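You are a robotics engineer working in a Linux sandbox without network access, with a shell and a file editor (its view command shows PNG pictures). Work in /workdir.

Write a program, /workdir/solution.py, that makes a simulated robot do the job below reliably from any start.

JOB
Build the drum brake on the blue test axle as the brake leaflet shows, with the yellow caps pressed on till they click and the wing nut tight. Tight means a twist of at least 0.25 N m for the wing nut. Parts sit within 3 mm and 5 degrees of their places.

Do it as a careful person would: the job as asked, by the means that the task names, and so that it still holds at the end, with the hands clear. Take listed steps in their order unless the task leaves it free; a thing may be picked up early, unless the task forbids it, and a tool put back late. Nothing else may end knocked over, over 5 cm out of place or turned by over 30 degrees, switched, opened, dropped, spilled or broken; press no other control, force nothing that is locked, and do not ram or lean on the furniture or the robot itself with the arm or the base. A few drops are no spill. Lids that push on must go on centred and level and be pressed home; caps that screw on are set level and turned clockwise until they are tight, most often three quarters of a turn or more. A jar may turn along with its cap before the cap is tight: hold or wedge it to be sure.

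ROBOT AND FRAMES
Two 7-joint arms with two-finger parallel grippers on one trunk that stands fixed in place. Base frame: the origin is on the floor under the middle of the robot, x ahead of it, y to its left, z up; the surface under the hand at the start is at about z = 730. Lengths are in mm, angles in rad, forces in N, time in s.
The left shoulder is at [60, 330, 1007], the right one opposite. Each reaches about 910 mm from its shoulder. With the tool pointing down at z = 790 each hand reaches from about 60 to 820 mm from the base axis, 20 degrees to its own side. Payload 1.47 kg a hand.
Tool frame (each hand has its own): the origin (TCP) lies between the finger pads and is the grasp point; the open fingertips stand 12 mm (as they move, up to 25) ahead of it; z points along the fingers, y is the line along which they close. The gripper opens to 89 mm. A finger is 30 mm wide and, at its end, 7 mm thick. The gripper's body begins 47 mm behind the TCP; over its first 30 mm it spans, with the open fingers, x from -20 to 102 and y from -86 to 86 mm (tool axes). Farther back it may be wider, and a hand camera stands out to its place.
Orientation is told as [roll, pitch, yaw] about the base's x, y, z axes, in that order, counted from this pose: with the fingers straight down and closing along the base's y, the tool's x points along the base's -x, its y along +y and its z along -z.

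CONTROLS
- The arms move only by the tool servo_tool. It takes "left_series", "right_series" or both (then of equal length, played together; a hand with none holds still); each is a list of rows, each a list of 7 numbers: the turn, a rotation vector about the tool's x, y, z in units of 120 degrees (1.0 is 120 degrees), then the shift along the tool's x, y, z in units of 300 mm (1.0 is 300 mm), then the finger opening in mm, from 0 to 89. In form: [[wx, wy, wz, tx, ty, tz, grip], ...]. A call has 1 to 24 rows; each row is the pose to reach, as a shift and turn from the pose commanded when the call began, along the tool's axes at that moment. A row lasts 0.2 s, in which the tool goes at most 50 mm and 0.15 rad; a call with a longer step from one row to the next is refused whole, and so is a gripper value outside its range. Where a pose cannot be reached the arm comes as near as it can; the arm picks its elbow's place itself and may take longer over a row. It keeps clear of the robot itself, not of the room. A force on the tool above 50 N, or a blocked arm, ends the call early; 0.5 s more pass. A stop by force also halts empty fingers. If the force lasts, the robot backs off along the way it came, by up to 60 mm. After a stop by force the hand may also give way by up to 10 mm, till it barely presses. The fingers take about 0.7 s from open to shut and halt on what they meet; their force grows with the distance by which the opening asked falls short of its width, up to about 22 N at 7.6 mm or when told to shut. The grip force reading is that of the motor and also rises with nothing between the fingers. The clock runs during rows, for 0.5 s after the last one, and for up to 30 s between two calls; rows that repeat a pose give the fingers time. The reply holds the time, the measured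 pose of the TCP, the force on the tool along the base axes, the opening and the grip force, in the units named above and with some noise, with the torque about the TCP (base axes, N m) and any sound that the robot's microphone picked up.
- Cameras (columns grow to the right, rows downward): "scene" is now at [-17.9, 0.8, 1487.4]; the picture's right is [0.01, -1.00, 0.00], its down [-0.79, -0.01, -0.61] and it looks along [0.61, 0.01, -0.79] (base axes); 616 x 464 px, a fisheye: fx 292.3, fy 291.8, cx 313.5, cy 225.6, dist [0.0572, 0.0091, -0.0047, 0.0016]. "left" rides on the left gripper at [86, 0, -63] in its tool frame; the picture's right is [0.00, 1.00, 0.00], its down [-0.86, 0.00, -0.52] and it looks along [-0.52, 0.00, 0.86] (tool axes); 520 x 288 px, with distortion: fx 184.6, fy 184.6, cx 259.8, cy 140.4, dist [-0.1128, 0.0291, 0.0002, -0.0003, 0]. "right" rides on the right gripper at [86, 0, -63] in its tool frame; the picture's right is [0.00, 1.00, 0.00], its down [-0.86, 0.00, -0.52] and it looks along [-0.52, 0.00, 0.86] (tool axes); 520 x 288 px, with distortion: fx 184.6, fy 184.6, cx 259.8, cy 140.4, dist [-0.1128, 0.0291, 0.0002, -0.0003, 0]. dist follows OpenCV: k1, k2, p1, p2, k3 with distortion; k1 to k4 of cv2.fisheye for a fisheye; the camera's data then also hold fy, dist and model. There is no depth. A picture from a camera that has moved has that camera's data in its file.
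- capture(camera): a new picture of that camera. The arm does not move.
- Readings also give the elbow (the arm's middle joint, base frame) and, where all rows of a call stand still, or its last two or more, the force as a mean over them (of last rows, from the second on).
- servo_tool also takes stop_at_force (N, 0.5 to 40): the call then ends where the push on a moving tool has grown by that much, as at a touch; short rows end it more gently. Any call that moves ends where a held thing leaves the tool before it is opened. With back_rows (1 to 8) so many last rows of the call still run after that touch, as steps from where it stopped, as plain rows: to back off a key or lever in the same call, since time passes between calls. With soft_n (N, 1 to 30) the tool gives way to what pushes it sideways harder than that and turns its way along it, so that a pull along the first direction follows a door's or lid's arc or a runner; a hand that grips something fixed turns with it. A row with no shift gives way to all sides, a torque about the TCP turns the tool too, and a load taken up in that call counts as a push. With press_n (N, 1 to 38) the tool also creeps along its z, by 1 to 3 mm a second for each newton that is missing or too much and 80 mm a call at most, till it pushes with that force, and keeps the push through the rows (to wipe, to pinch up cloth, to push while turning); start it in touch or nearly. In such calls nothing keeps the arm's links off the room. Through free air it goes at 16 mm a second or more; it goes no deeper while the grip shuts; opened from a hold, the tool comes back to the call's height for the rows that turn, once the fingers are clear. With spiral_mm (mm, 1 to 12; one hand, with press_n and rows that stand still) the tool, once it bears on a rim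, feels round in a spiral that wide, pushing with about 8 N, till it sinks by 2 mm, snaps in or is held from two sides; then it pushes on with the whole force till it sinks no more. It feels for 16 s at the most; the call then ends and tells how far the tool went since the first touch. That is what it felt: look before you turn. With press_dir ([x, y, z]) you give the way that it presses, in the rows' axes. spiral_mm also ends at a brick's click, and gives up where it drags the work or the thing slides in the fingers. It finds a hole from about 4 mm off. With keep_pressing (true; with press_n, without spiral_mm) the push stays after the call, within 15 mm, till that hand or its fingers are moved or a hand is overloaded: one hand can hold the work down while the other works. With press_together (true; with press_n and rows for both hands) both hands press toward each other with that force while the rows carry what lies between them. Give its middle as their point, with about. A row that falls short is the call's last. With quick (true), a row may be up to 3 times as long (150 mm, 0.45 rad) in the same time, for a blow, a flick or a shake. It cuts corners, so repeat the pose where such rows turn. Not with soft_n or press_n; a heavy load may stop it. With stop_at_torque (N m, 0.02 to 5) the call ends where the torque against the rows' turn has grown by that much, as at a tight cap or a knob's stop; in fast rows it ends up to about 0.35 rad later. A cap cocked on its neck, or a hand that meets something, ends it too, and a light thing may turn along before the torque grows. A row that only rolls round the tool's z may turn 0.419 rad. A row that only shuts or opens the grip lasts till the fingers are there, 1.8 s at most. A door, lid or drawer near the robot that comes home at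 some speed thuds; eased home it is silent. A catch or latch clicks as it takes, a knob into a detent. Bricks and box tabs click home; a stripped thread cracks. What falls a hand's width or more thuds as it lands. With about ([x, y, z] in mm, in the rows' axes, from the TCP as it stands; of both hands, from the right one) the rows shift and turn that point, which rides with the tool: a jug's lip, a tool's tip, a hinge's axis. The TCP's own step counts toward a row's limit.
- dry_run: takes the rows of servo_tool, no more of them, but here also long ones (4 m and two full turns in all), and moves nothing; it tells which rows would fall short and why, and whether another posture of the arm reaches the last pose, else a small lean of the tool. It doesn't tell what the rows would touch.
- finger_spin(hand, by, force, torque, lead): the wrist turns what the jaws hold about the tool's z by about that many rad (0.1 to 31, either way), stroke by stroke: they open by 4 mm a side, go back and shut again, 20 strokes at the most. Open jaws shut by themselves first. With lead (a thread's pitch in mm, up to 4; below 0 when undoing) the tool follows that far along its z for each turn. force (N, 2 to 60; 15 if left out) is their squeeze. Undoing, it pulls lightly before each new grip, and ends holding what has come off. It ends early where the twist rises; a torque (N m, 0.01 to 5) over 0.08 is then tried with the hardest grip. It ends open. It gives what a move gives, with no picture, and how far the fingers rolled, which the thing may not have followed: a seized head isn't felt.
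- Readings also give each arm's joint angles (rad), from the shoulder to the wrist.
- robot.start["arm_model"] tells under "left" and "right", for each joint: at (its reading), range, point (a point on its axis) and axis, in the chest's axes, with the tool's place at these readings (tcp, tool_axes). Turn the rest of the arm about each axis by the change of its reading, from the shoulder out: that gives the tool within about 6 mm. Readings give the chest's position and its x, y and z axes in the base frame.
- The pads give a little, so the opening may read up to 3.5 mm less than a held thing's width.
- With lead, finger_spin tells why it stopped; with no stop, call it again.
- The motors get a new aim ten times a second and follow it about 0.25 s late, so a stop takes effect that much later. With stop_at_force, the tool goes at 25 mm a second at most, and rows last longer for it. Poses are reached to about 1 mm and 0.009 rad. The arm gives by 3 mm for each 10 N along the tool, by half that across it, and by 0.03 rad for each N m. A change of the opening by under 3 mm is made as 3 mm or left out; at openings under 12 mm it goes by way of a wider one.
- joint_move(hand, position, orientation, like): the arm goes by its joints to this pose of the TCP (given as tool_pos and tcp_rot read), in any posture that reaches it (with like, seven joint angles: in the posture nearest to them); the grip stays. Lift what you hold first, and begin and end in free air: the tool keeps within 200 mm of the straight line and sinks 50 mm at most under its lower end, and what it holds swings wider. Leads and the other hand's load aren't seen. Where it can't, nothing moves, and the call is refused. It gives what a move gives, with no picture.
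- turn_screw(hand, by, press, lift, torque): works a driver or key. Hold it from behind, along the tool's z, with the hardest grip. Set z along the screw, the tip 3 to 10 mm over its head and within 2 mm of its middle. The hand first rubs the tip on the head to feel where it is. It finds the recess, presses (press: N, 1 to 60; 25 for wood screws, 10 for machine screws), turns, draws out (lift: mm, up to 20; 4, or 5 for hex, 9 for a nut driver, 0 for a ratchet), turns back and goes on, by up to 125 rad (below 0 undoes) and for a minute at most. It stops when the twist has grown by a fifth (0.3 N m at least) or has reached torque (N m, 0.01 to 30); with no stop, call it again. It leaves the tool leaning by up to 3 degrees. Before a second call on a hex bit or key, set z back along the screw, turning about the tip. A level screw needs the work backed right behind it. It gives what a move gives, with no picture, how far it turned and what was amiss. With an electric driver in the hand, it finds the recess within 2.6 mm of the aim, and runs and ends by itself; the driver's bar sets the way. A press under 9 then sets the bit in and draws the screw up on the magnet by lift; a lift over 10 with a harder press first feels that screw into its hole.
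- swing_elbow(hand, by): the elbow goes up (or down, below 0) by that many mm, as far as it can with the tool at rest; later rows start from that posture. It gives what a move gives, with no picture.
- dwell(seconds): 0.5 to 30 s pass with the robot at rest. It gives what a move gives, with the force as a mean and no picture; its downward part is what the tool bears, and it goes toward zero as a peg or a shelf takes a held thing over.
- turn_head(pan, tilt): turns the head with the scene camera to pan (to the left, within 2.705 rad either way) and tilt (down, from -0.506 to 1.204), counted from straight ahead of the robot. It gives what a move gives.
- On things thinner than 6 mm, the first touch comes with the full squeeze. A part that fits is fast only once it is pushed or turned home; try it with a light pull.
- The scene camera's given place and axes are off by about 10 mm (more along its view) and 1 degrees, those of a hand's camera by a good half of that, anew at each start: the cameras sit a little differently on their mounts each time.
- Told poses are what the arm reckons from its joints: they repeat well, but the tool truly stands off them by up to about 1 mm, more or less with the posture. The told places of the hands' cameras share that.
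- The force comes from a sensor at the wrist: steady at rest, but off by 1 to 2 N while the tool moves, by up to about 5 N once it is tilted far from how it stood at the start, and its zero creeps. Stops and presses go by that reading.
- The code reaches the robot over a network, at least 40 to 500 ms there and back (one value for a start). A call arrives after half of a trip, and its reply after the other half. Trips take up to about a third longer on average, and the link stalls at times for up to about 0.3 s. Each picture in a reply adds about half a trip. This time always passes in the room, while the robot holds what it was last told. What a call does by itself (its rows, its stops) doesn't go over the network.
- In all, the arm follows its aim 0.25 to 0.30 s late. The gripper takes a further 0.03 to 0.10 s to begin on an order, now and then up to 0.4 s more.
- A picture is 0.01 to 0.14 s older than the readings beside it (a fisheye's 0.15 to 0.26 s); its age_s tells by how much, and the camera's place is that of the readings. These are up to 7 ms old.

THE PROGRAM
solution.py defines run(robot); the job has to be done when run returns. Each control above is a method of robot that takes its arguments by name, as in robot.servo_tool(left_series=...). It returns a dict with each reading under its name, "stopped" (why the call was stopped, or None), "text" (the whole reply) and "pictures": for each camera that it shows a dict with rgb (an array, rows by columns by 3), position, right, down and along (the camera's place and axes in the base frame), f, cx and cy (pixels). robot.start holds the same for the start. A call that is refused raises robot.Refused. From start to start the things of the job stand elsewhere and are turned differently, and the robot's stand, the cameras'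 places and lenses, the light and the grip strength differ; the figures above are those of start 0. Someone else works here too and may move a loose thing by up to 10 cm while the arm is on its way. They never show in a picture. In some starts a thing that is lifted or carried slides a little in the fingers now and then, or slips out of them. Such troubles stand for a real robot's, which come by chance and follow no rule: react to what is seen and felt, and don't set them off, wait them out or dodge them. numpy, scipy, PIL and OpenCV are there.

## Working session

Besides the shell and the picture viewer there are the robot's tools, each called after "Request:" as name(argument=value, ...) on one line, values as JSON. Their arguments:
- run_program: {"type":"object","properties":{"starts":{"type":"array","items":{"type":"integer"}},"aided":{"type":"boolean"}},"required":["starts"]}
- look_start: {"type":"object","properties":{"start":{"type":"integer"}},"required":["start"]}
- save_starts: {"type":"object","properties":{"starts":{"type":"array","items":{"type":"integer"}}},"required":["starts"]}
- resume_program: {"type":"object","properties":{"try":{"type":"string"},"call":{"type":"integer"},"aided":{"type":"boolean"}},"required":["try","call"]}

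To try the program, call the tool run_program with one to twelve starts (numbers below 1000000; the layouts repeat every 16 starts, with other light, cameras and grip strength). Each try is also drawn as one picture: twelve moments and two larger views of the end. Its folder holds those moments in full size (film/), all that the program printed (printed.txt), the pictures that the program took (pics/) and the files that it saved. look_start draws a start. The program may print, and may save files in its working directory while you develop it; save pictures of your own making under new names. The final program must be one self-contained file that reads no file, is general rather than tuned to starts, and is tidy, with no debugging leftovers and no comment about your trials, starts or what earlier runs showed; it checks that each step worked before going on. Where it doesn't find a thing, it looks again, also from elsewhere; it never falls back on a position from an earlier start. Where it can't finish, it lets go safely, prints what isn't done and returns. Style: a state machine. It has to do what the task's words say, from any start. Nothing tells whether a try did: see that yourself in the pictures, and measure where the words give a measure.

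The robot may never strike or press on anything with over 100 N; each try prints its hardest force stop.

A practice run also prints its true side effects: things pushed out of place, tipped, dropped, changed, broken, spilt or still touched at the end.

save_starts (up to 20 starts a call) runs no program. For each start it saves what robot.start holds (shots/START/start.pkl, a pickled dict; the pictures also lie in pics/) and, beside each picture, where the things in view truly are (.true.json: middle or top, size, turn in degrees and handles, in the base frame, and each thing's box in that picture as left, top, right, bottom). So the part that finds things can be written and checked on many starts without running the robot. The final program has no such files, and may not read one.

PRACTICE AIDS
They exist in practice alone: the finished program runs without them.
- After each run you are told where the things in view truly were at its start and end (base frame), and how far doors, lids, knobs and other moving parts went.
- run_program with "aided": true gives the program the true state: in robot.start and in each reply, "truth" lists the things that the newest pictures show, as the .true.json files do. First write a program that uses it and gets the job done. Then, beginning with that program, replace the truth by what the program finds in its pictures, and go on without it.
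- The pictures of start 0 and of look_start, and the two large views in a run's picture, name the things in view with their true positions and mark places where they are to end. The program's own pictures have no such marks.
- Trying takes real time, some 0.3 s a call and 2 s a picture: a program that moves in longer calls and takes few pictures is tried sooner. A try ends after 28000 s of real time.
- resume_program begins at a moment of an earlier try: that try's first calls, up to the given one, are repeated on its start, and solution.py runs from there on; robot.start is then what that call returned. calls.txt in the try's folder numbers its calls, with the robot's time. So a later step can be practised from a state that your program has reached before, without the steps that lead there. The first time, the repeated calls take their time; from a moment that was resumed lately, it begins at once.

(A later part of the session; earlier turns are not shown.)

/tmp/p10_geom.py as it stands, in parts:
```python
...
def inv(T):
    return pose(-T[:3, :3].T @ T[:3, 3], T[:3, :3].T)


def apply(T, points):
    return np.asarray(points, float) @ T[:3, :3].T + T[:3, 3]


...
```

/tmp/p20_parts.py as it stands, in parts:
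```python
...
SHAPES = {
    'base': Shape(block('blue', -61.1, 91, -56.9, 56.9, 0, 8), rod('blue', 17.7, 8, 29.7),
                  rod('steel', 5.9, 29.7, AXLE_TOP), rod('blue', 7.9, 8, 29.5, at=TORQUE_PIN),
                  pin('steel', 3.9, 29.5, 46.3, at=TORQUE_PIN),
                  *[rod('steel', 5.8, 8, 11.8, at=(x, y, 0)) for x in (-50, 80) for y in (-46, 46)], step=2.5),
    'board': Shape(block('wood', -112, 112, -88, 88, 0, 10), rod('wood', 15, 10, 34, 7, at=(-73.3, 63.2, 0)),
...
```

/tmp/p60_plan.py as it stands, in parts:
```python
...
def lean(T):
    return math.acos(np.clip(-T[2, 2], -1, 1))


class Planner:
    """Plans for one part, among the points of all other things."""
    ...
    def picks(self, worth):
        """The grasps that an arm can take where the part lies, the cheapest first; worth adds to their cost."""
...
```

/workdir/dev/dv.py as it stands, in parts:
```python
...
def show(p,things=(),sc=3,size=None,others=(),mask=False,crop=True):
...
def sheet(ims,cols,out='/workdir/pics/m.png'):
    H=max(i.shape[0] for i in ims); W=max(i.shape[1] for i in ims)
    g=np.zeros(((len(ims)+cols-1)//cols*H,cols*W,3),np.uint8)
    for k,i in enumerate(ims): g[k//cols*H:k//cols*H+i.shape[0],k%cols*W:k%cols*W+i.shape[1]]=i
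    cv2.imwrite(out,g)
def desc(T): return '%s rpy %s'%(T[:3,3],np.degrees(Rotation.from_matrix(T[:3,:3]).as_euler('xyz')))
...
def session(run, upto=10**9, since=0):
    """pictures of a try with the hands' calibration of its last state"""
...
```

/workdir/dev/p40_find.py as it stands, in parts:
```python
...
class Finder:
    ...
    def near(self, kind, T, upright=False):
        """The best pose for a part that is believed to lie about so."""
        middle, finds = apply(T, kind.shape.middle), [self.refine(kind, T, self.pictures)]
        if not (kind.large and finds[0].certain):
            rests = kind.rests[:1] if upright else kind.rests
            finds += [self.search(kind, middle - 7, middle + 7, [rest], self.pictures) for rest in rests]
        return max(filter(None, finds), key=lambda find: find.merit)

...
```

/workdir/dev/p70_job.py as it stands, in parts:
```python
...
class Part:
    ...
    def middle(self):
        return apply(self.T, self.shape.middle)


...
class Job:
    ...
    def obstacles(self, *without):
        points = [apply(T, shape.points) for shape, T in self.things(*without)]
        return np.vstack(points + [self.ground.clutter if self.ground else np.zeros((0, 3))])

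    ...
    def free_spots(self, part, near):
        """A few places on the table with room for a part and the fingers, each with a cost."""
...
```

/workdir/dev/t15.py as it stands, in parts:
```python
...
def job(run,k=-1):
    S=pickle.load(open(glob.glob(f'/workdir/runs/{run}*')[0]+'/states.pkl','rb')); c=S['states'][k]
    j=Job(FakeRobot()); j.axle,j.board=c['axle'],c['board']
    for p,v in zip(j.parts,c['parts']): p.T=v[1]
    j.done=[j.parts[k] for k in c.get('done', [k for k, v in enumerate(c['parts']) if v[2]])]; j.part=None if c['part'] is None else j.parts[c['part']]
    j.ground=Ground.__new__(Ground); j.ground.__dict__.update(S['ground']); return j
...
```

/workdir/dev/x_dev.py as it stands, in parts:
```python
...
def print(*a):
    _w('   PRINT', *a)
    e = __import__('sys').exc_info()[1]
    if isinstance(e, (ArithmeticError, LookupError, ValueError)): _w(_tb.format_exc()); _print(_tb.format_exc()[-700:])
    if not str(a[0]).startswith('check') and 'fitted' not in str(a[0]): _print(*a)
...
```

Request:
run_program(starts=[432,433,434,435,436,437,438,439])

```text
start 432: the program ran to its end; ended at 1603 s after 1148 calls; force stops 0; side effects: none; picture: runs/045_start432/film.png
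truly, at the start (base frame, mm): backing plate middle [354.0, 282.0, 749.0], turned 97.0 degrees; brake cam middle [375.0, 116.0, 752.0], turned 75.0 degrees; leading shoe middle [314.0, -53.0, 741.0], turned -180.0 degrees; trailing shoe middle [334.0, -175.0, 741.0], turned -5.0 degrees; return spring middle [528.0, 171.0, 735.0], turned 45.0 degrees; return spring middle [452.0, -276.0, 745.0], turned -153.0 degrees; link plate middle [523.0, -154.0, 749.0], turned -91.0 degrees; axle sleeve middle [590.0, 21.0, 744.0], turned 95.0 degrees; brake drum middle [564.0, 301.0, 756.0], turned -96.0 degrees; axle washer middle [524.0, -91.0, 749.0], turned -91.0 degrees; pin cap middle [674.0, -294.0, 736.0], turned -129.0 degrees; pin cap middle [376.0, -319.0, 736.0], turned 67.0 degrees; wing nut middle [596.0, -311.0, 744.0], turned 92.0 degrees; brake parts board middle [523.0, -179.0, 747.0], turned -91.0 degrees
truly, at the end (base frame, mm): backing plate middle [460.0, 39.0, 779.0], turned -90.0 degrees; brake cam middle [418.0, 50.0, 767.0], turned 89.0 degrees; leading shoe middle [461.0, 20.0, 776.0], turned -90.0 degrees; trailing shoe middle [461.0, 79.0, 776.0], turned -90.0 degrees; return spring middle [438.0, 50.0, 780.0], turned 90.0 degrees; return spring middle [483.0, 49.0, 780.0], turned -90.0 degrees; link plate middle [502.0, 49.0, 788.0], turned -90.0 degrees; brake drum middle [460.0, 50.0, 796.0], turned -162.0 degrees; axle washer middle [460.0, 50.0, 823.0], turned -75.0 degrees; pin cap middle [502.0, 63.0, 796.0], turned -85.0 degrees; pin cap middle [502.0, 37.0, 796.0], turned 112.0 degrees; wing nut middle [460.0, 50.0, 837.0], turned -70.0 degrees; red tape gun middle [443.0, 492.0, 759.0], turned 5.0 degrees; brown carton back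 bottom flap middle [331.0, 720.0, 741.0], turned to 0.0 degrees (shut 90.0, open 0.0); brown carton back wall middle [420.0, 720.0, 741.0], turned to 178.0 degrees (shut 90.0, open 0.0); brake parts board middle [523.0, -179.0, 747.0], turned -91.0 degrees
truly, parts that move: brown carton right bottom flap turns from 90 (shut) to 0 (open) degrees: -0 at the start, -0 to -0 on the way, -0 at the end; brown carton right wall turns from 90 (shut) to 0 (open) degrees: 2 at the start, 2 to 2 on the way, 2 at the end; brown carton back bottom flap turns from 90 (shut) to 0 (open) degrees: 0 at the start, 0 to 0 on the way, 0 at the end; brown carton back wall turns from 90 (shut) to 0 (open) degrees: 178 at the start, 178 to 178 on the way, 178 at the end; brown carton right top flap turns from 90 (shut) to 0 (open) degrees: -0 at the start, -0 to -0 on the way, -0 at the end; brown carton back top flap turns from 90 (shut) to 0 (open) degrees: 0 at the start, 0 to 0 on the way, 0 at the end
wing nut tightened to 0.50 N m
left 0 rss 730 cpu 188 real 1991 21:50

start 433: the program ran to its end; ended at 2417 s after 1568 calls; force stops 0; side effects: none; picture: runs/045_start433/film.png
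truly, at the start (base frame, mm): backing plate middle [285.0, 145.0, 749.0], turned -176.0 degrees; brake cam middle [551.0, 111.0, 752.0], turned 50.0 degrees; leading shoe middle [263.0, -149.0, 741.0], turned 96.0 degrees; trailing shoe middle [271.0, -10.0, 741.0], turned 137.0 degrees; return spring middle [323.0, -319.0, 735.0], turned 112.0 degrees; return spring middle [524.0, -96.0, 735.0], turned -32.0 degrees; link plate middle [467.0, -218.0, 749.0], turned -85.0 degrees; axle sleeve middle [342.0, -228.0, 744.0], turned -160.0 degrees; brake drum middle [458.0, 144.0, 756.0], turned 90.0 degrees; axle washer middle [461.0, -155.0, 749.0], turned -85.0 degrees; pin cap middle [228.0, -260.0, 736.0], turned 130.0 degrees; pin cap middle [512.0, -280.0, 746.0], turned -83.0 degrees; wing nut middle [455.0, 0.0, 750.0], turned -22.0 degrees; brake parts board middle [469.0, -242.0, 747.0], turned -85.0 degrees; brake leaflet middle [721.0, -72.0, 863.0], turned -78.0 degrees; light switch rocker middle [884.0, -350.0, 1243.0], turned to 7.0 degrees (shut -7.0, open 7.0)
truly, at the end (base frame, mm): backing plate middle [410.0, -11.0, 779.0], turned -91.0 degrees; brake cam middle [368.0, 1.0, 767.0], turned 89.0 degrees; leading shoe middle [411.0, -29.0, 776.0], turned -91.0 degrees; trailing shoe middle [412.0, 30.0, 776.0], turned -91.0 degrees; return spring middle [433.0, 0.0, 780.0], turned 89.0 degrees; return spring middle [388.0, 1.0, 780.0], turned 88.0 degrees; link plate middle [452.0, -1.0, 788.0], turned -91.0 degrees; axle sleeve middle [410.0, 0.0, 790.0], turned -130.0 degrees; brake drum middle [410.0, 0.0, 796.0], turned 53.0 degrees; axle washer middle [410.0, 0.0, 823.0], turned -71.0 degrees; pin cap middle [452.0, 13.0, 796.0],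 turned 157.0 degrees; pin cap middle [452.0, -13.0, 796.0], turned -55.0 degrees; wing nut middle [410.0, 0.0, 837.0], turned -74.0 degrees; red tape gun middle [394.0, 442.0, 759.0], turned 5.0 degrees; brown carton back bottom flap middle [281.0, 670.0, 741.0], turned to 0.0 degrees (shut 90.0, open 0.0); brown carton back wall middle [370.0, 670.0, 741.0], turned to 178.0 degrees (shut 90.0, open 0.0)
truly, parts that move: light switch rocker turns from -7 (shut) to 7 (open) degrees: 7 at the start, 7 to 7 on the way, 7 at the end; brown carton right bottom flap turns from 90 (shut) to 0 (open) degrees: -0 at the start, -0 to -0 on the way, -0 at the end; brown carton right wall turns from 90 (shut) to 0 (open) degrees: 2 at the start, 2 to 2 on the way, 2 at the end; brown carton back bottom flap turns from 90 (shut) to 0 (open) degrees: 0 at the start, 0 to 0 on the way, 0 at the end; brown carton back wall turns from 90 (shut) to 0 (open) degrees: 178 at the start, 178 to 178 on the way, 178 at the end; brown carton right top flap turns from 90 (shut) to 0 (open) degrees: -0 at the start, -0 to -0 on the way, -0 at the end; brown carton back top flap turns from 90 (shut) to 0 (open) degrees: 0 at the start, 0 to 0 on the way, 0 at the end
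the trailing shoe slipped out
drop_on: the spring has shifted in the fingers
wing nut tightened to 0.70 N m
left 0 rss 559 cpu 299 real 2997 22:06

start 434: the program ran to its end; ended at 1701 s after 1080 calls; force stops 0; side effects: none; picture: runs/045_start434/film.png
truly, at the start (base frame, mm): backing plate middle [279.0, 188.0, 749.0], turned 80.0 degrees; brake cam middle [192.0, -69.0, 752.0], turned -92.0 degrees; leading shoe middle [271.0, -321.0, 741.0], turned 145.0 degrees; trailing shoe middle [266.0, 9.0, 741.0], turned -169.0 degrees; return spring middle [260.0, -167.0, 735.0], turned 159.0 degrees; return spring middle [274.0, -89.0, 735.0], turned -156.0 degrees; link plate middle [478.0, -214.0, 749.0], turned -88.0 degrees; axle sleeve middle [406.0, -234.0, 754.0], turned 132.0 degrees; brake drum middle [495.0, 194.0, 756.0], turned -23.0 degrees; axle washer middle [476.0, -151.0, 749.0], turned -88.0 degrees; pin cap middle [416.0, -380.0, 736.0], turned -132.0 degrees; pin cap middle [434.0, -29.0, 744.0], turned -93.0 degrees; wing nut middle [360.0, -320.0, 742.0], turned -123.0 degrees; brake leaflet middle [719.0, -73.0, 863.0], turned -87.0 degrees; brake parts board middle [478.0, -239.0, 747.0], turned -88.0 degrees
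truly, at the end (base frame, mm): backing plate middle [409.0, -11.0, 779.0], turned -90.0 degrees; brake cam middle [368.0, 0.0, 767.0], turned -90.0 degrees; leading shoe middle [411.0, -29.0, 776.0], turned -89.0 degrees; trailing shoe middle [410.0, 29.0, 776.0], turned -89.0 degrees; return spring middle [432.0, 1.0, 780.0], turned 91.0 degrees; return spring middle [388.0, 0.0, 780.0], turned -89.0 degrees; link plate middle [451.0, 1.0, 788.0], turned -89.0 degrees; brake drum middle [410.0, 0.0, 796.0], turned -18.0 degrees; axle washer middle [410.0, 0.0, 823.0], turned -73.0 degrees; pin cap middle [451.0, 13.0, 796.0], turned -100.0 degrees; pin cap middle [451.0, -13.0, 796.0], turned -94.0 degrees; wing nut middle [410.0, 0.0, 837.0], turned 111.0 degrees; red tape gun middle [393.0, 442.0, 759.0], turned 5.0 degrees; brown carton back bottom flap middle [281.0, 670.0, 741.0], turned to 0.0 degrees (shut 90.0, open 0.0); brown carton back wall middle [370.0, 670.0, 741.0], turned to 178.0 degrees (shut 90.0, open 0.0); brake parts board middle [478.0, -239.0, 747.0], turned -88.0 degrees
truly, parts that move: brown carton back bottom flap turns from 90 (shut) to 0 (open) degrees: 0 at the start, 0 to 0 on the way, 0 at the end; brown carton back wall turns from 90 (shut) to 0 (open) degrees: 178 at the start, 178 to 178 on the way, 178 at the end; brown carton right wall turns from 90 (shut) to 0 (open) degrees: 2 at the start, 2 to 2 on the way, 2 at the end; brown carton right bottom flap turns from 90 (shut) to 0 (open) degrees: -0 at the start, -0 to -0 on the way, -0 at the end; brown carton right top flap turns from 90 (shut) to 0 (open) degrees: -0 at the start, -0 to -0 on the way, -0 at the end; brown carton back top flap turns from 90 (shut) to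 0 (open) degrees: 0 at the start, 0 to 0 on the way, 0 at the end
wing nut tightened to 0.49 N m
left 0 rss 641 cpu 162 real 2120 21:52

start 435: the program ran to its end; ended at 1581 s after 1138 calls; force stops 0; side effects: none; picture: runs/045_start435/film.png
truly, at the start (base frame, mm): backing plate middle [273.0, 309.0, 749.0], turned -47.0 degrees; brake cam middle [243.0, -181.0, 752.0], turned -53.0 degrees; leading shoe middle [262.0, -251.0, 741.0], turned 80.0 degrees; trailing shoe middle [235.0, 97.0, 741.0], turned 3.0 degrees; return spring middle [558.0, 120.0, 735.0], turned -89.0 degrees; return spring middle [466.0, 87.0, 743.0], turned 155.0 degrees; link plate middle [445.0, -110.0, 749.0], turned -88.0 degrees; axle sleeve middle [527.0, 267.0, 744.0], turned 130.0 degrees; brake drum middle [473.0, 375.0, 756.0], turned -101.0 degrees; axle washer middle [443.0, -47.0, 749.0], turned -88.0 degrees; pin cap middle [528.0, 79.0, 736.0], turned 89.0 degrees; pin cap middle [388.0, 56.0, 744.0], turned 17.0 degrees; wing nut middle [614.0, -141.0, 742.0], turned 127.0 degrees; brake parts board middle [446.0, -135.0, 747.0], turned -88.0 degrees; brake leaflet middle [721.0, 153.0, 863.0], turned -95.0 degrees; red tape gun middle [394.0, 542.0, 759.0], turned 5.0 degrees
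truly, at the end (base frame, mm): backing plate middle [410.0, 89.0, 779.0], turned -91.0 degrees; brake cam middle [368.0, 100.0, 767.0], turned -91.0 degrees; leading shoe middle [411.0, 71.0, 776.0], turned -91.0 degrees; trailing shoe middle [412.0, 129.0, 776.0], turned -90.0 degrees; return spring middle [433.0, 100.0, 780.0], turned -91.0 degrees; return spring middle [389.0, 100.0, 780.0], turned 89.0 degrees; link plate middle [452.0, 100.0, 788.0], turned -91.0 degrees; axle sleeve middle [410.0, 100.0, 790.0], turned 100.0 degrees; brake drum middle [411.0, 100.0, 796.0], turned -162.0 degrees; axle washer middle [410.0, 100.0, 823.0], turned -60.0 degrees; pin cap middle [452.0, 113.0, 796.0], turned 89.0 degrees; pin cap middle [452.0, 87.0, 796.0], turned 60.0 degrees; wing nut middle [410.0, 100.0, 837.0], turned 124.0 degrees; red tape gun middle [394.0, 542.0, 759.0], turned 5.0 degrees; brake parts board middle [446.0, -135.0, 747.0], turned -88.0 degrees; brown carton back bottom flap middle [281.0, 770.0, 741.0], turned to 0.0 degrees (shut 90.0, open 0.0)
truly, parts that move: brown carton right bottom flap turns from 90 (shut) to 0 (open) degrees: -0 at the start, -0 to -0 on the way, -0 at the end; brown carton right wall turns from 90 (shut) to 0 (open) degrees: 2 at the start, 2 to 2 on the way, 2 at the end; brown carton back bottom flap turns from 90 (shut) to 0 (open) degrees: 0 at the start, 0 to 0 on the way, 0 at the end; brown carton back wall turns from 90 (shut) to 0 (open) degrees: 178 at the start, 178 to 178 on the way, 178 at the end; brown carton right top flap turns from 90 (shut) to 0 (open) degrees: -0 at the start, -0 to -0 on the way, -0 at the end; brown carton back top flap turns from 90 (shut) to 0 (open) degrees: 0 at the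 start, 0 to 0 on the way, 0 at the end
wing nut tightened to 0.56 N m
left 0 rss 518 cpu 143 real 1848 21:48

start 436: the program ran to its end; ended at 1497 s after 1083 calls; force stops 0; side effects: none; picture: runs/045_start436/film.png
truly, at the start (base frame, mm): backing plate middle [447.0, 206.0, 749.0], turned 129.0 degrees; brake cam middle [725.0, -264.0, 762.0], turned 96.0 degrees; leading shoe middle [440.0, -258.0, 741.0], turned 1.0 degrees; trailing shoe middle [475.0, -110.0, 741.0], turned -117.0 degrees; return spring middle [732.0, 74.0, 735.0], turned -2.0 degrees; return spring middle [641.0, -286.0, 745.0], turned -26.0 degrees; link plate middle [660.0, -210.0, 749.0], turned -90.0 degrees; axle sleeve middle [780.0, -295.0, 744.0], turned 173.0 degrees; brake drum middle [682.0, 245.0, 756.0], turned -118.0 degrees; axle washer middle [660.0, -147.0, 749.0], turned -90.0 degrees; pin cap middle [535.0, -370.0, 736.0], turned -33.0 degrees; pin cap middle [519.0, -250.0, 736.0], turned 124.0 degrees; wing nut middle [866.0, -242.0, 742.0], turned -71.0 degrees; red tape gun middle [593.0, 442.0, 759.0], turned 5.0 degrees
truly, at the end (base frame, mm): backing plate middle [610.0, -11.0, 779.0], turned -89.0 degrees; brake cam middle [568.0, 0.0, 767.0], turned 90.0 degrees; leading shoe middle [611.0, -28.0, 776.0], turned -90.0 degrees; trailing shoe middle [610.0, 30.0, 776.0], turned -90.0 degrees; return spring middle [588.0, 1.0, 780.0], turned -89.0 degrees; link plate middle [651.0, 1.0, 788.0], turned -89.0 degrees; axle sleeve middle [610.0, 0.0, 790.0], turned -151.0 degrees; brake drum middle [610.0, 0.0, 796.0], turned -162.0 degrees; axle washer middle [610.0, 0.0, 823.0], turned -75.0 degrees; pin cap middle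 [651.0, 14.0, 796.0], turned -1.0 degrees; pin cap middle [652.0, -12.0, 796.0], turned 138.0 degrees; wing nut middle [610.0, 0.0, 837.0], turned 100.0 degrees; brown carton back bottom flap middle [481.0, 670.0, 741.0], turned to 0.0 degrees (shut 90.0, open 0.0); red tape gun middle [593.0, 442.0, 759.0], turned 5.0 degrees
truly, parts that move: brown carton right bottom flap turns from 90 (shut) to 0 (open) degrees: -0 at the start, -0 to -0 on the way, -0 at the end; brown carton back bottom flap turns from 90 (shut) to 0 (open) degrees: 0 at the start, 0 to 0 on the way, 0 at the end; brown carton right wall turns from 90 (shut) to 0 (open) degrees: 2 at the start, 2 to 2 on the way, 2 at the end; brown carton right top flap turns from 90 (shut) to 0 (open) degrees: -0 at the start, -0 to -0 on the way, -0 at the end; light switch rocker turns from -7 (shut) to 7 (open) degrees: 7 at the start, 7 to 7 on the way, 7 at the end; brown carton back wall turns from 90 (shut) to 0 (open) degrees: 178 at the start, 178 to 178 on the way, 178 at the end; brown carton back top flap turns from 90 (shut) to 0 (open) degrees: 0 at the start, 0 to 0 on the way, 0 at the end
wing nut tightened to 0.46 N m
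left 0 rss 660 cpu 144 real 1899 21:49

start 437: the program ran to its end; ended at 578 s after 360 calls; force stops 0; side effects: none; picture: runs/045_start437/film.png
truly, at the start (base frame, mm): backing plate middle [370.0, 152.0, 749.0], turned 10.0 degrees; brake cam middle [689.0, -394.0, 752.0], turned 136.0 degrees; leading shoe middle [337.0, -366.0, 741.0], turned 99.0 degrees; trailing shoe middle [373.0, -113.0, 741.0], turned 156.0 degrees; return spring middle [301.0, -175.0, 735.0], turned -87.0 degrees; return spring middle [478.0, -79.0, 743.0], turned 9.0 degrees; link plate middle [513.0, -275.0, 749.0], turned -92.0 degrees; axle sleeve middle [497.0, 27.0, 744.0], turned 101.0 degrees; brake drum middle [541.0, 123.0, 756.0], turned -91.0 degrees; axle washer middle [515.0, -212.0, 749.0], turned -92.0 degrees; pin cap middle [613.0, -55.0, 736.0], turned 118.0 degrees; pin cap middle [310.0, -269.0, 736.0], turned -162.0 degrees; wing nut middle [621.0, -130.0, 742.0], turned 70.0 degrees; brake parts board middle [512.0, -300.0, 747.0], turned -92.0 degrees
truly, at the end (base frame, mm): backing plate middle [510.0, -60.0, 779.0], turned -90.0 degrees; brake cam middle [618.0, -267.0, 740.0], turned -147.0 degrees; leading shoe middle [337.0, -366.0, 741.0], turned 99.0 degrees; trailing shoe middle [373.0, -113.0, 741.0], turned 156.0 degrees; return spring middle [301.0, -175.0, 735.0], turned -87.0 degrees; return spring middle [469.0, 247.0, 735.0], turned 39.0 degrees; link plate middle [513.0, -275.0, 749.0], turned -92.0 degrees; axle sleeve middle [399.0, -5.0, 744.0], turned 99.0 degrees; brake drum middle [541.0, 123.0, 756.0], turned -91.0 degrees; axle washer middle [515.0, -212.0, 749.0], turned -92.0 degrees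; pin cap middle [310.0, -269.0, 736.0], turned -162.0 degrees; wing nut middle [621.0, -130.0, 742.0], turned 70.0 degrees; red tape gun middle [493.0, 392.0, 759.0], turned 5.0 degrees; brown carton back bottom flap middle [381.0, 620.0, 741.0], turned to 0.0 degrees (shut 90.0, open 0.0); brown carton right wall middle [470.0, 585.0, 734.0], turned to 2.0 degrees (shut 90.0, open 0.0); brown carton back wall middle [470.0, 620.0, 741.0], turned to 178.0 degrees (shut 90.0, open 0.0)
truly, parts that move: brown carton right bottom flap turns from 90 (shut) to 0 (open) degrees: -0 at the start, -0 to -0 on the way, -0 at the end; brown carton back bottom flap turns from 90 (shut) to 0 (open) degrees: 0 at the start, 0 to 0 on the way, 0 at the end; brown carton right wall turns from 90 (shut) to 0 (open) degrees: 2 at the start, 2 to 2 on the way, 2 at the end; brown carton right top flap turns from 90 (shut) to 0 (open) degrees: -0 at the start, -0 to -0 on the way, -0 at the end; brown carton back wall turns from 90 (shut) to 0 (open) degrees: 178 at the start, 178 to 178 on the way, 178 at the end
the cam slipped out
not done: cam, leading shoe, trailing shoe, spring, spring, link, cap, cap, sleeve, drum, washer, nut
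left 12 rss 505 cpu 104 real 809 21:31

start 438: the program ran to its end; ended at 1676 s after 1222 calls; force stops 0; side effects: none; picture: runs/045_start438/film.png
truly, at the start (base frame, mm): backing plate middle [324.0, 310.0, 749.0], turned 101.0 degrees; brake cam middle [487.0, 168.0, 760.0], turned 99.0 degrees; leading shoe middle [332.0, -160.0, 741.0], turned 82.0 degrees; trailing shoe middle [326.0, -63.0, 741.0], turned 60.0 degrees; return spring middle [391.0, 107.0, 740.0], turned 174.0 degrees; return spring middle [315.0, 58.0, 735.0], turned -107.0 degrees; link plate middle [522.0, -51.0, 749.0], turned -91.0 degrees; axle sleeve middle [505.0, 266.0, 744.0], turned 35.0 degrees; brake drum middle [524.0, 368.0, 756.0], turned -179.0 degrees; axle washer middle [524.0, 12.0, 749.0], turned -91.0 degrees; pin cap middle [578.0, -95.0, 746.0], turned -82.0 degrees; pin cap middle [455.0, -214.0, 736.0], turned 4.0 degrees; wing nut middle [473.0, 103.0, 750.0], turned -99.0 degrees; brake leaflet middle [755.0, 227.0, 863.0], turned -89.0 degrees; red tape gun middle [443.0, 592.0, 759.0], turned 5.0 degrees; brake parts board middle [522.0, -76.0, 747.0], turned -91.0 degrees
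truly, at the end (base frame, mm): backing plate middle [460.0, 139.0, 779.0], turned -89.0 degrees; brake cam middle [418.0, 149.0, 767.0], turned 91.0 degrees; leading shoe middle [461.0, 121.0, 776.0], turned -89.0 degrees; trailing shoe middle [460.0, 179.0, 776.0], turned -89.0 degrees; return spring middle [439.0, 149.0, 780.0], turned 91.0 degrees; return spring middle [482.0, 150.0, 780.0], turned -89.0 degrees; link plate middle [501.0, 150.0, 788.0], turned -89.0 degrees; axle sleeve middle [460.0, 150.0, 790.0], turned 16.0 degrees; brake drum middle [460.0, 150.0, 796.0], turned 126.0 degrees; axle washer middle [459.0, 150.0, 823.0], turned -80.0 degrees; pin cap middle [502.0, 138.0, 796.0], turned -52.0 degrees; pin cap middle [501.0, 164.0, 796.0], turned 34.0 degrees; wing nut middle [460.0, 150.0, 837.0], turned 55.0 degrees; red tape gun middle [443.0, 592.0, 759.0], turned 5.0 degrees
truly, parts that move: brown carton back bottom flap turns from 90 (shut) to 0 (open) degrees: 0 at the start, 0 to 0 on the way, 0 at the end; brown carton back wall turns from 90 (shut) to 0 (open) degrees: 178 at the start, 178 to 178 on the way, 178 at the end; brown carton right bottom flap turns from 90 (shut) to 0 (open) degrees: -0 at the start, -0 to -0 on the way, -0 at the end; brown carton right wall turns from 90 (shut) to 0 (open) degrees: 2 at the start, 2 to 2 on the way, 2 at the end; brown carton right top flap turns from 90 (shut) to 0 (open) degrees: -0 at the start, -0 to -0 on the way, -0 at the end; brown carton back top flap turns from 90 (shut) to 0 (open) degrees: 0 at the start, 0 to 0 on the way, 0 at the end; light switch rocker turns from -7 (shut) to 7 (open) degrees: 7 at the start, 7 to 7 on the way, 7 at the end
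pick: the fingers stopped at 0.0 mm
wing nut tightened to 0.50 N m
left 0 rss 506 cpu 156 real 2081 21:51

start 439: the program ran to its end; ended at 1702 s after 1311 calls; force stops 0; side effects: none; picture: runs/045_start439/film.png
truly, at the start (base frame, mm): backing plate middle [393.0, 234.0, 749.0], turned 82.0 degrees; brake cam middle [595.0, -6.0, 752.0], turned 117.0 degrees; leading shoe middle [365.0, -276.0, 741.0], turned -12.0 degrees; trailing shoe middle [372.0, 8.0, 741.0], turned -165.0 degrees; return spring middle [467.0, -24.0, 743.0], turned 169.0 degrees; return spring middle [451.0, -116.0, 735.0], turned 177.0 degrees; link plate middle [560.0, -210.0, 749.0], turned -90.0 degrees; axle sleeve middle [390.0, -362.0, 744.0], turned -117.0 degrees; brake drum middle [603.0, 227.0, 756.0], turned 64.0 degrees; axle washer middle [560.0, -147.0, 749.0], turned -90.0 degrees; pin cap middle [596.0, -236.0, 746.0], turned 11.0 degrees; pin cap middle [740.0, -251.0, 736.0], turned 116.0 degrees; wing nut middle [811.0, -285.0, 742.0], turned -150.0 degrees; brake parts board middle [560.0, -235.0, 747.0], turned -90.0 degrees; red tape gun middle [493.0, 442.0, 759.0], turned 5.0 degrees
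truly, at the end (base frame, mm): backing plate middle [509.0, -11.0, 779.0], turned -90.0 degrees; brake cam middle [468.0, 0.0, 767.0], turned 90.0 degrees; leading shoe middle [511.0, -29.0, 776.0], turned -89.0 degrees; trailing shoe middle [510.0, 29.0, 776.0], turned -89.0 degrees; return spring middle [488.0, -1.0, 780.0], turned 90.0 degrees; return spring middle [533.0, 0.0, 780.0], turned -90.0 degrees; link plate middle [552.0, 0.0, 788.0], turned -89.0 degrees; axle sleeve middle [510.0, 0.0, 790.0], turned -71.0 degrees; brake drum middle [510.0, 0.0, 796.0], turned 54.0 degrees; axle washer middle [509.0, 0.0, 823.0], turned -75.0 degrees; pin cap middle [551.0, -13.0, 796.0], turned 28.0 degrees; pin cap middle [551.0, 13.0, 796.0], turned 144.0 degrees; wing nut middle [510.0, 0.0, 837.0], turned -73.0 degrees; red tape gun middle [493.0, 442.0, 759.0], turned 5.0 degrees; brown carton back bottom flap middle [381.0, 670.0, 741.0], turned to 0.0 degrees (shut 90.0, open 0.0); brown carton back wall middle [470.0, 670.0, 741.0], turned to 178.0 degrees (shut 90.0, open 0.0)
truly, parts that move: brown carton right bottom flap turns from 90 (shut) to 0 (open) degrees: -0 at the start, -0 to -0 on the way, -0 at the end; brown carton back bottom flap turns from 90 (shut) to 0 (open) degrees: 0 at the start, 0 to 0 on the way, 0 at the end; brown carton back wall turns from 90 (shut) to 0 (open) degrees: 178 at the start, 178 to 178 on the way, 178 at the end; brown carton right wall turns from 90 (shut) to 0 (open) degrees: 2 at the start, 2 to 2 on the way, 2 at the end; brown carton right top flap turns from 90 (shut) to 0 (open) degrees: -0 at the start, -0 to -0 on the way, -0 at the end; brown carton back top flap turns from 90 (shut) to 0 (open) degrees: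 0 at the start, 0 to 0 on the way, 0 at the end
drop_on: the spring has shifted in the fingers
wing nut tightened to 0.74 N m
left 0 rss 504 cpu 178 real 2210 21:53
```

```bash
cd /workdir/runs; grep -n "slipped out" -B28 -A90 045_start437/trace.txt | grep -v "     pic " | cut -c1-220
```

```text
152-     near plate score 36012 match 0.86 moved 1.0 [509.9 -47.9 760.4][  0.    0.  -90.2]
153-CHECK #260 t416 cpu88 plate 
154-     off [-0.36 -0.31  0.33 -0.   -0.   -0.01]
155-   PRINT plate fitted
156-CHOOSE #260 t416 cpu88  
157-INSPECT #260 t416 cpu88 cam 
161-     near cam score 1584 match 0.72 moved 0.8 [ 689.9 -392.   730.8][  0.   -0.  136.6]
162-DECIDE #269 t430 cpu89 cam 
163-     plan right cost 0.18 w 7.6 open 21.6 17.6 fall 0.0 tool [ 0.   0.  54.9][ 0.  0. 90.] goal None
164-MEASURE_SEAT #269 t430 cpu90 cam 
165-     swing_elbow 272 right None [1.567, 0.258, -0.913, 2.1, 0.264, 0.897, 0.506] [102.2, -224.0, 1281.9] [434.0, -17.7, 880.4] [-0.1, -0.2, -0.3] 
166-     joint_move 275 right None [0.677, -0.197, 0.017, 2.049, 0.002, 1.29, 0.696] [54.9, -333.0, 1305.1] [382.8, -60.7, 1037.4] [-0.4, -0.1, -0.3] 
170-     axle [510.1 -48.5 729.9][  0.    0.  -89.8] seat [ -0.6 -42.3  15. ][-0.   0.  -0.3]
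171-PICK #285 t452 cpu90 cam [ 0.58  0.28 -0.01]
175-     held w 8.1 grasp err [0.68 0.   0.14 0.   0.   0.  ]
176-EXTRACT #306 t478 cpu90 cam 
177-INSERT #306 t478 cpu90 cam 
178-     #308 {} 23 [194.9  81.7 101.8] F [0.  0.1 0.1] M [-20.  10.  20.] w 0.0 stopped in row 9 (right hand): the held   
179-LOSE #308 t482 cpu90 cam 
180:   PRINT the cam slipped out
181-SEARCH #309 t483 cpu90 cam 
186-     cloud 404 [ 615. -263.  746.] cam 1980 0.66; cam 814 0.39 [ 630.9 -282.4  741.9][167.9  81.8 -67.2]
187-CHOOSE #321 t502 cpu92  
188-INSPECT #321 t502 cpu92 cam 
192-     near cam score 1715 match 0.57 moved 1.8 [ 631.2 -282.6  741.2][ 124.5   79.  -110.5]
193-     near link score 798 match 0.34 moved 21.4 [ 620.1 -266.3  738.1][  0.   -0.  122.6]
194-     near sleeve score 820 match 0.35 moved 29.7 [ 606.2 -250.4  739.9][ 10.2  89.7 -39.8]
195-     near nut score 932 match 0.36 moved 34.6 [ 609.5 -271.8  751.5][-132.4    5.   -60.1]
196-DECIDE #330 t518 cpu95 cam 
197-MAKE_ROOM #330 t518 cpu97 cam 
198-INSPECT #330 t518 cpu97 cam 
202-     near cam score 1941 match 0.63 moved 2.2 [ 630.8 -282.8  740.2][ 108.2   78.2 -126.8]
203-DECIDE #339 t536 cpu98 cam 
204-MAKE_ROOM #339 t536 cpu100 cam 
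205-CHOOSE #339 t536 cpu100  
206-INSPECT #339 t536 cpu100 cam 
210-     near cam score 1872 match 0.63 moved 1.2 [ 630.8 -282.8  740.2][ 106.7   77.3 -128.4]
211-DECIDE #348 t551 cpu100 cam 
212-MAKE_ROOM #348 t551 cpu102 cam 
213-CHOOSE #348 t551 cpu102  
214-INSPECT #348 t551 cpu102 cam 
218-     near cam score 1873 match 0.62 moved 1.5 [ 630.6 -282.9  740.5][ 108.7   75.6 -126.7]
219-DECIDE #357 t566 cpu103 cam 
220-MAKE_ROOM #357 t566 cpu104 cam 
221-GIVE_UP #357 t566 cpu104 cam 
222-   PRINT not done: cam, leading shoe, trailing shoe, spring, spring, link, cap, cap, sleeve, drum, washer, nut
223-FINISH #357 t566 cpu104 cam 
```

```bash
cd /workdir/dev; cat t15.py; cat > t44.py <<'EOF'
from dv import *
S,H,P,g=session('045_start437',upto=357,since=348)
s=S[-1]; cam=[v[1] for v in s['parts'] if v[0]=='cam'][0]
print(inv(s['board'])@cam, apply(inv(s['board'])@cam,SHAPES['cam'].middle))
sheet([show(p,[(SHAPES['cam'],cam)],sc=1,crop=False) for p in P],2)
EOF
timeout 100 python3 t44.py
```

```text
# planning from a stored state: t15.py RUN [state index]
from dv import *
class FakeRobot:
    start={f'{s}_{k}':v for s in('left','right') for k,v in dict(tool_pos=[300,0,1000],tcp_rot=[0,0,0],wrist_force=[0,0,0],ft_torque=[0,0,0],gripper_width=89).items()}|{'left_joint angles':[0]*7,'right_joint angles':[0]*7}
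def job(run,k=-1):
    S=pickle.load(open(glob.glob(f'/workdir/runs/{run}*')[0]+'/states.pkl','rb')); c=S['states'][k]
    j=Job(FakeRobot()); j.axle,j.board=c['axle'],c['board']
    for p,v in zip(j.parts,c['parts']): p.T=v[1]
    j.done=[j.parts[k] for k in c.get('done', [k for k, v in enumerate(c['parts']) if v[2]])]; j.part=None if c['part'] is None else j.parts[c['part']]
    j.ground=Ground.__new__(Ground); j.ground.__dict__.update(S['ground']); return j
def tell(p,part):
    if not p: return 'None'
    return '%s cost %.2f w %.1f open %.1f fall %.1f lean %.0f -> %s'%(p.hand.side,p.cost,p.grasp.width,p.opening,p.fall,np.degrees(lean(part.T@p.grasp.tool)),'seat' if p.goal is None else desc(p.goal)+' tilt %.0f lean %.0f'%(np.degrees(tilt(p.goal)),np.degrees(lean(p.goal@p.grasp.tool))))
if __name__=='__main__':
    j=job(sys.argv[1]); part=j.part
    for it in range(4):
        t=time.time(); pl=Planner(part,[(h,0) for h in j.hands],j.obstacles(part),[]); p=pl.to_seat(j.step,j.seat_of(j.step)) or pl.to_table(j.free_spots(part,part.middle))
        print(desc(part.T),tell(p,part),'%.1fs'%(time.time()-t))
        if not p or p.goal is None: break
        R=part.kind.levelled(p.goal[:3,:3]) if tilt(p.goal)<0.7 else p.goal[:3,:3]; part.T=pose(np.r_[apply(p.goal,part.shape.middle)[:2],TABLE+part.kind.depth(R)]-R@part.shape.middle,R)
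[[  0.2    0.57  -0.8  -19.1 ]
 [ -0.14  -0.79  -0.6  117.18]
 [ -0.97   0.23  -0.08  11.55]
 [  0.     0.     0.     1.  ]] [-36.57 104.1    9.81]
```

View /workdir/pics/m.png

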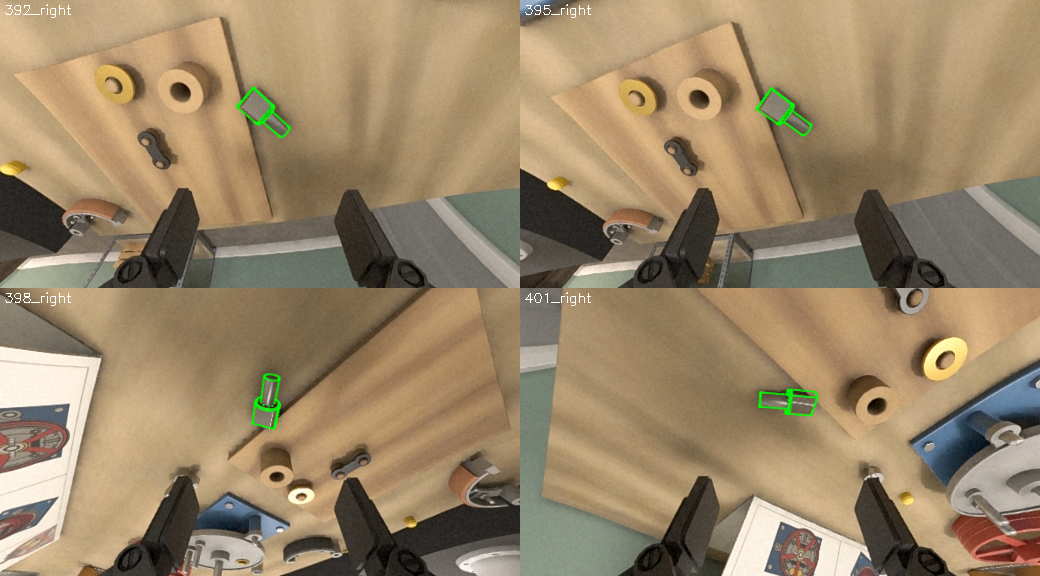

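```bash
cd /workdir/dev; cat > t45.py <<'EOF'
from t15 import *
j=job('045_start437'); part=j.part
print(desc(j.board), desc(part.T), part.middle)
pl=Planner(part,[(h,0) for h in j.hands],j.obstacles(part),[])
L=list(pl.picks(lambda g:0)); print(len(L))
for c,h,g,o in L[:10]: print('%.2f'%c,h.side,g.centre,g.width,o,'lean %.0f'%np.degrees(lean(part.T@g.tool)))
O=j.obstacles(part); near=O[np.linalg.norm(O[:,:2]-part.middle[:2],axis=1)<45]; print(len(near), near[:,2].max())
cl=j.ground.clutter; n=cl[np.linalg.norm(cl[:,:2]-part.middle[:2],axis=1)<70]; print('clutter',len(n), n[:,2].max() if len(n) else '')
print(j.free_spots(part,part.middle))
pl=Planner(part,[(h,0) for h in j.hands],apply(j.board,SHAPES['board'].points),[])
L=list(pl.picks(lambda g:0)); print(len(L))
pl=Planner(part,[(h,0) for h in j.hands],apply(j.axle,SHAPES['base'].points),[])
L=list(pl.picks(lambda g:0)); print(len(L))
for c,h,g,o in L[:10]: print('%.2f'%c,h.side,g.centre,g.width,o,'lean %.0f'%np.degrees(lean(part.T@g.tool)))
EOF
timeout 200 python3 t45.py; cat t41.py; cat t40.py
```

```text
[ 512.93 -298.53  730.  ] rpy [ -0.   -0.  -91.7] [ 630.63 -282.93  741.55] rpy [ 108.71   75.64 -126.72] [ 618.07 -265.07  739.8 ]
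0
557 763.9965512259903
clutter 0 
[(np.float64(0.8960062775293793), array([ 666.2 , -228.19,  730.  ])), (np.float64(1.1595469702363996), array([ 666.2 , -320.19,  730.  ])), (np.float64(1.5828879292928353), array([426.2 ,  67.81, 730.  ])), (np.float64(1.6547707853895859), array([ 366.2 , -228.19,  730.  ])), (np.float64(1.714209347678938), array([626.2 ,  31.81, 730.  ]))]
0
37
3.04 right [ 0.  0. 36.] 19.4 23.4 lean 14
3.04 right [ 0.  0. 36.] 19.4 23.4 lean 14
2.04 right [ 0.  0. 29.] 19.4 25.4 lean 14
2.04 right [ 0.  0. 29.] 19.4 25.4 lean 14
3.05 right [ 0.  0. 29.] 19.4 23.4 lean 15
3.05 right [ 0.  0. 29.] 19.4 23.4 lean 15
2.40 right [ 0.  0. 36.] 19.4 25.4 lean 14
2.40 right [ 0.  0. 36.] 19.4 25.4 lean 14
1.80 right [ 0.  0. 29.] 19.4 28.4 lean 14
3.40 right [ 0.  0. 29.] 19.4 23.4 lean 14
from t15 import *
import t15, dv
def level_grips(part):
    grips = []
    for angle in np.radians(np.arange(0, 180, 10)):
        axis = part.T[:3, :3].T @ rz(angle)[:, 0]
        along = part.shape.points @ axis
        ends = [part.shape.points[np.abs(along - end) < 0.5].mean(0) for end in (along.min(), along.max())]
        if np.ptp(along) < 75 and unit(ends[1] - ends[0]) @ axis > 0.9:
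            grips.append((np.mean(ends, 0), axis, float(np.ptp(along))))
    return grips
import copy
cases=[('034_start298',19),('043_start416',25),('036_start324',98),('036_start324',136),('036_start324',180),('039_start340',72),('041_start407',76),('043_start416',147),('043_start416',236),('043_start416',277),('043_start416',305),('043_start423',131),('043_start423',146),('043_start423',223),('043_start423',279),('043_start423',294)]
for run,k in cases:
    j=job(run,k); part=j.part; t=time.time()
    kind=copy.copy(part.kind)
    kind.grips=level_grips(part) if part.name!='spring' else [((x, 0, 0), rx(rad(a))[:, 1], max(9.4,11*math.cos(rad(a))+1.8*abs(math.sin(rad(a))))) for x in (-30, 30) for a in range(-60, 61, 20)]
    part.kind=kind
    pl=Planner(part,[(h,0) for h in j.hands],j.obstacles(part),[]); p=pl.to_table(j.free_spots(part,part.middle),anyhow=True)
    print(run,k,part.name,len(kind.grips),tell(p,part)[:60],'%.1fs'%(time.time()-t),flush=True)
from t15 import *
for d in sorted(glob.glob('/workdir/runs/03[4569]_*')+glob.glob('/workdir/runs/04[1-9]_*')):
    try: S=pickle.load(open(d+'/states.pkl','rb'))['states']
    except Exception: continue
    last=None
    for k,s in enumerate(S):
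        if s['state']=='make_room':
            n,T=s['parts'][s['part']][:2]; m=apply(inv(s['axle'])@T,SHAPES[n].middle); key=(n,len(s['done']))
            if key!=last: print(d[-12:],k,n,'done',len(s['done']),m.round(),'tilt %.0f'%np.degrees(tilt(T)))
            last=key
```

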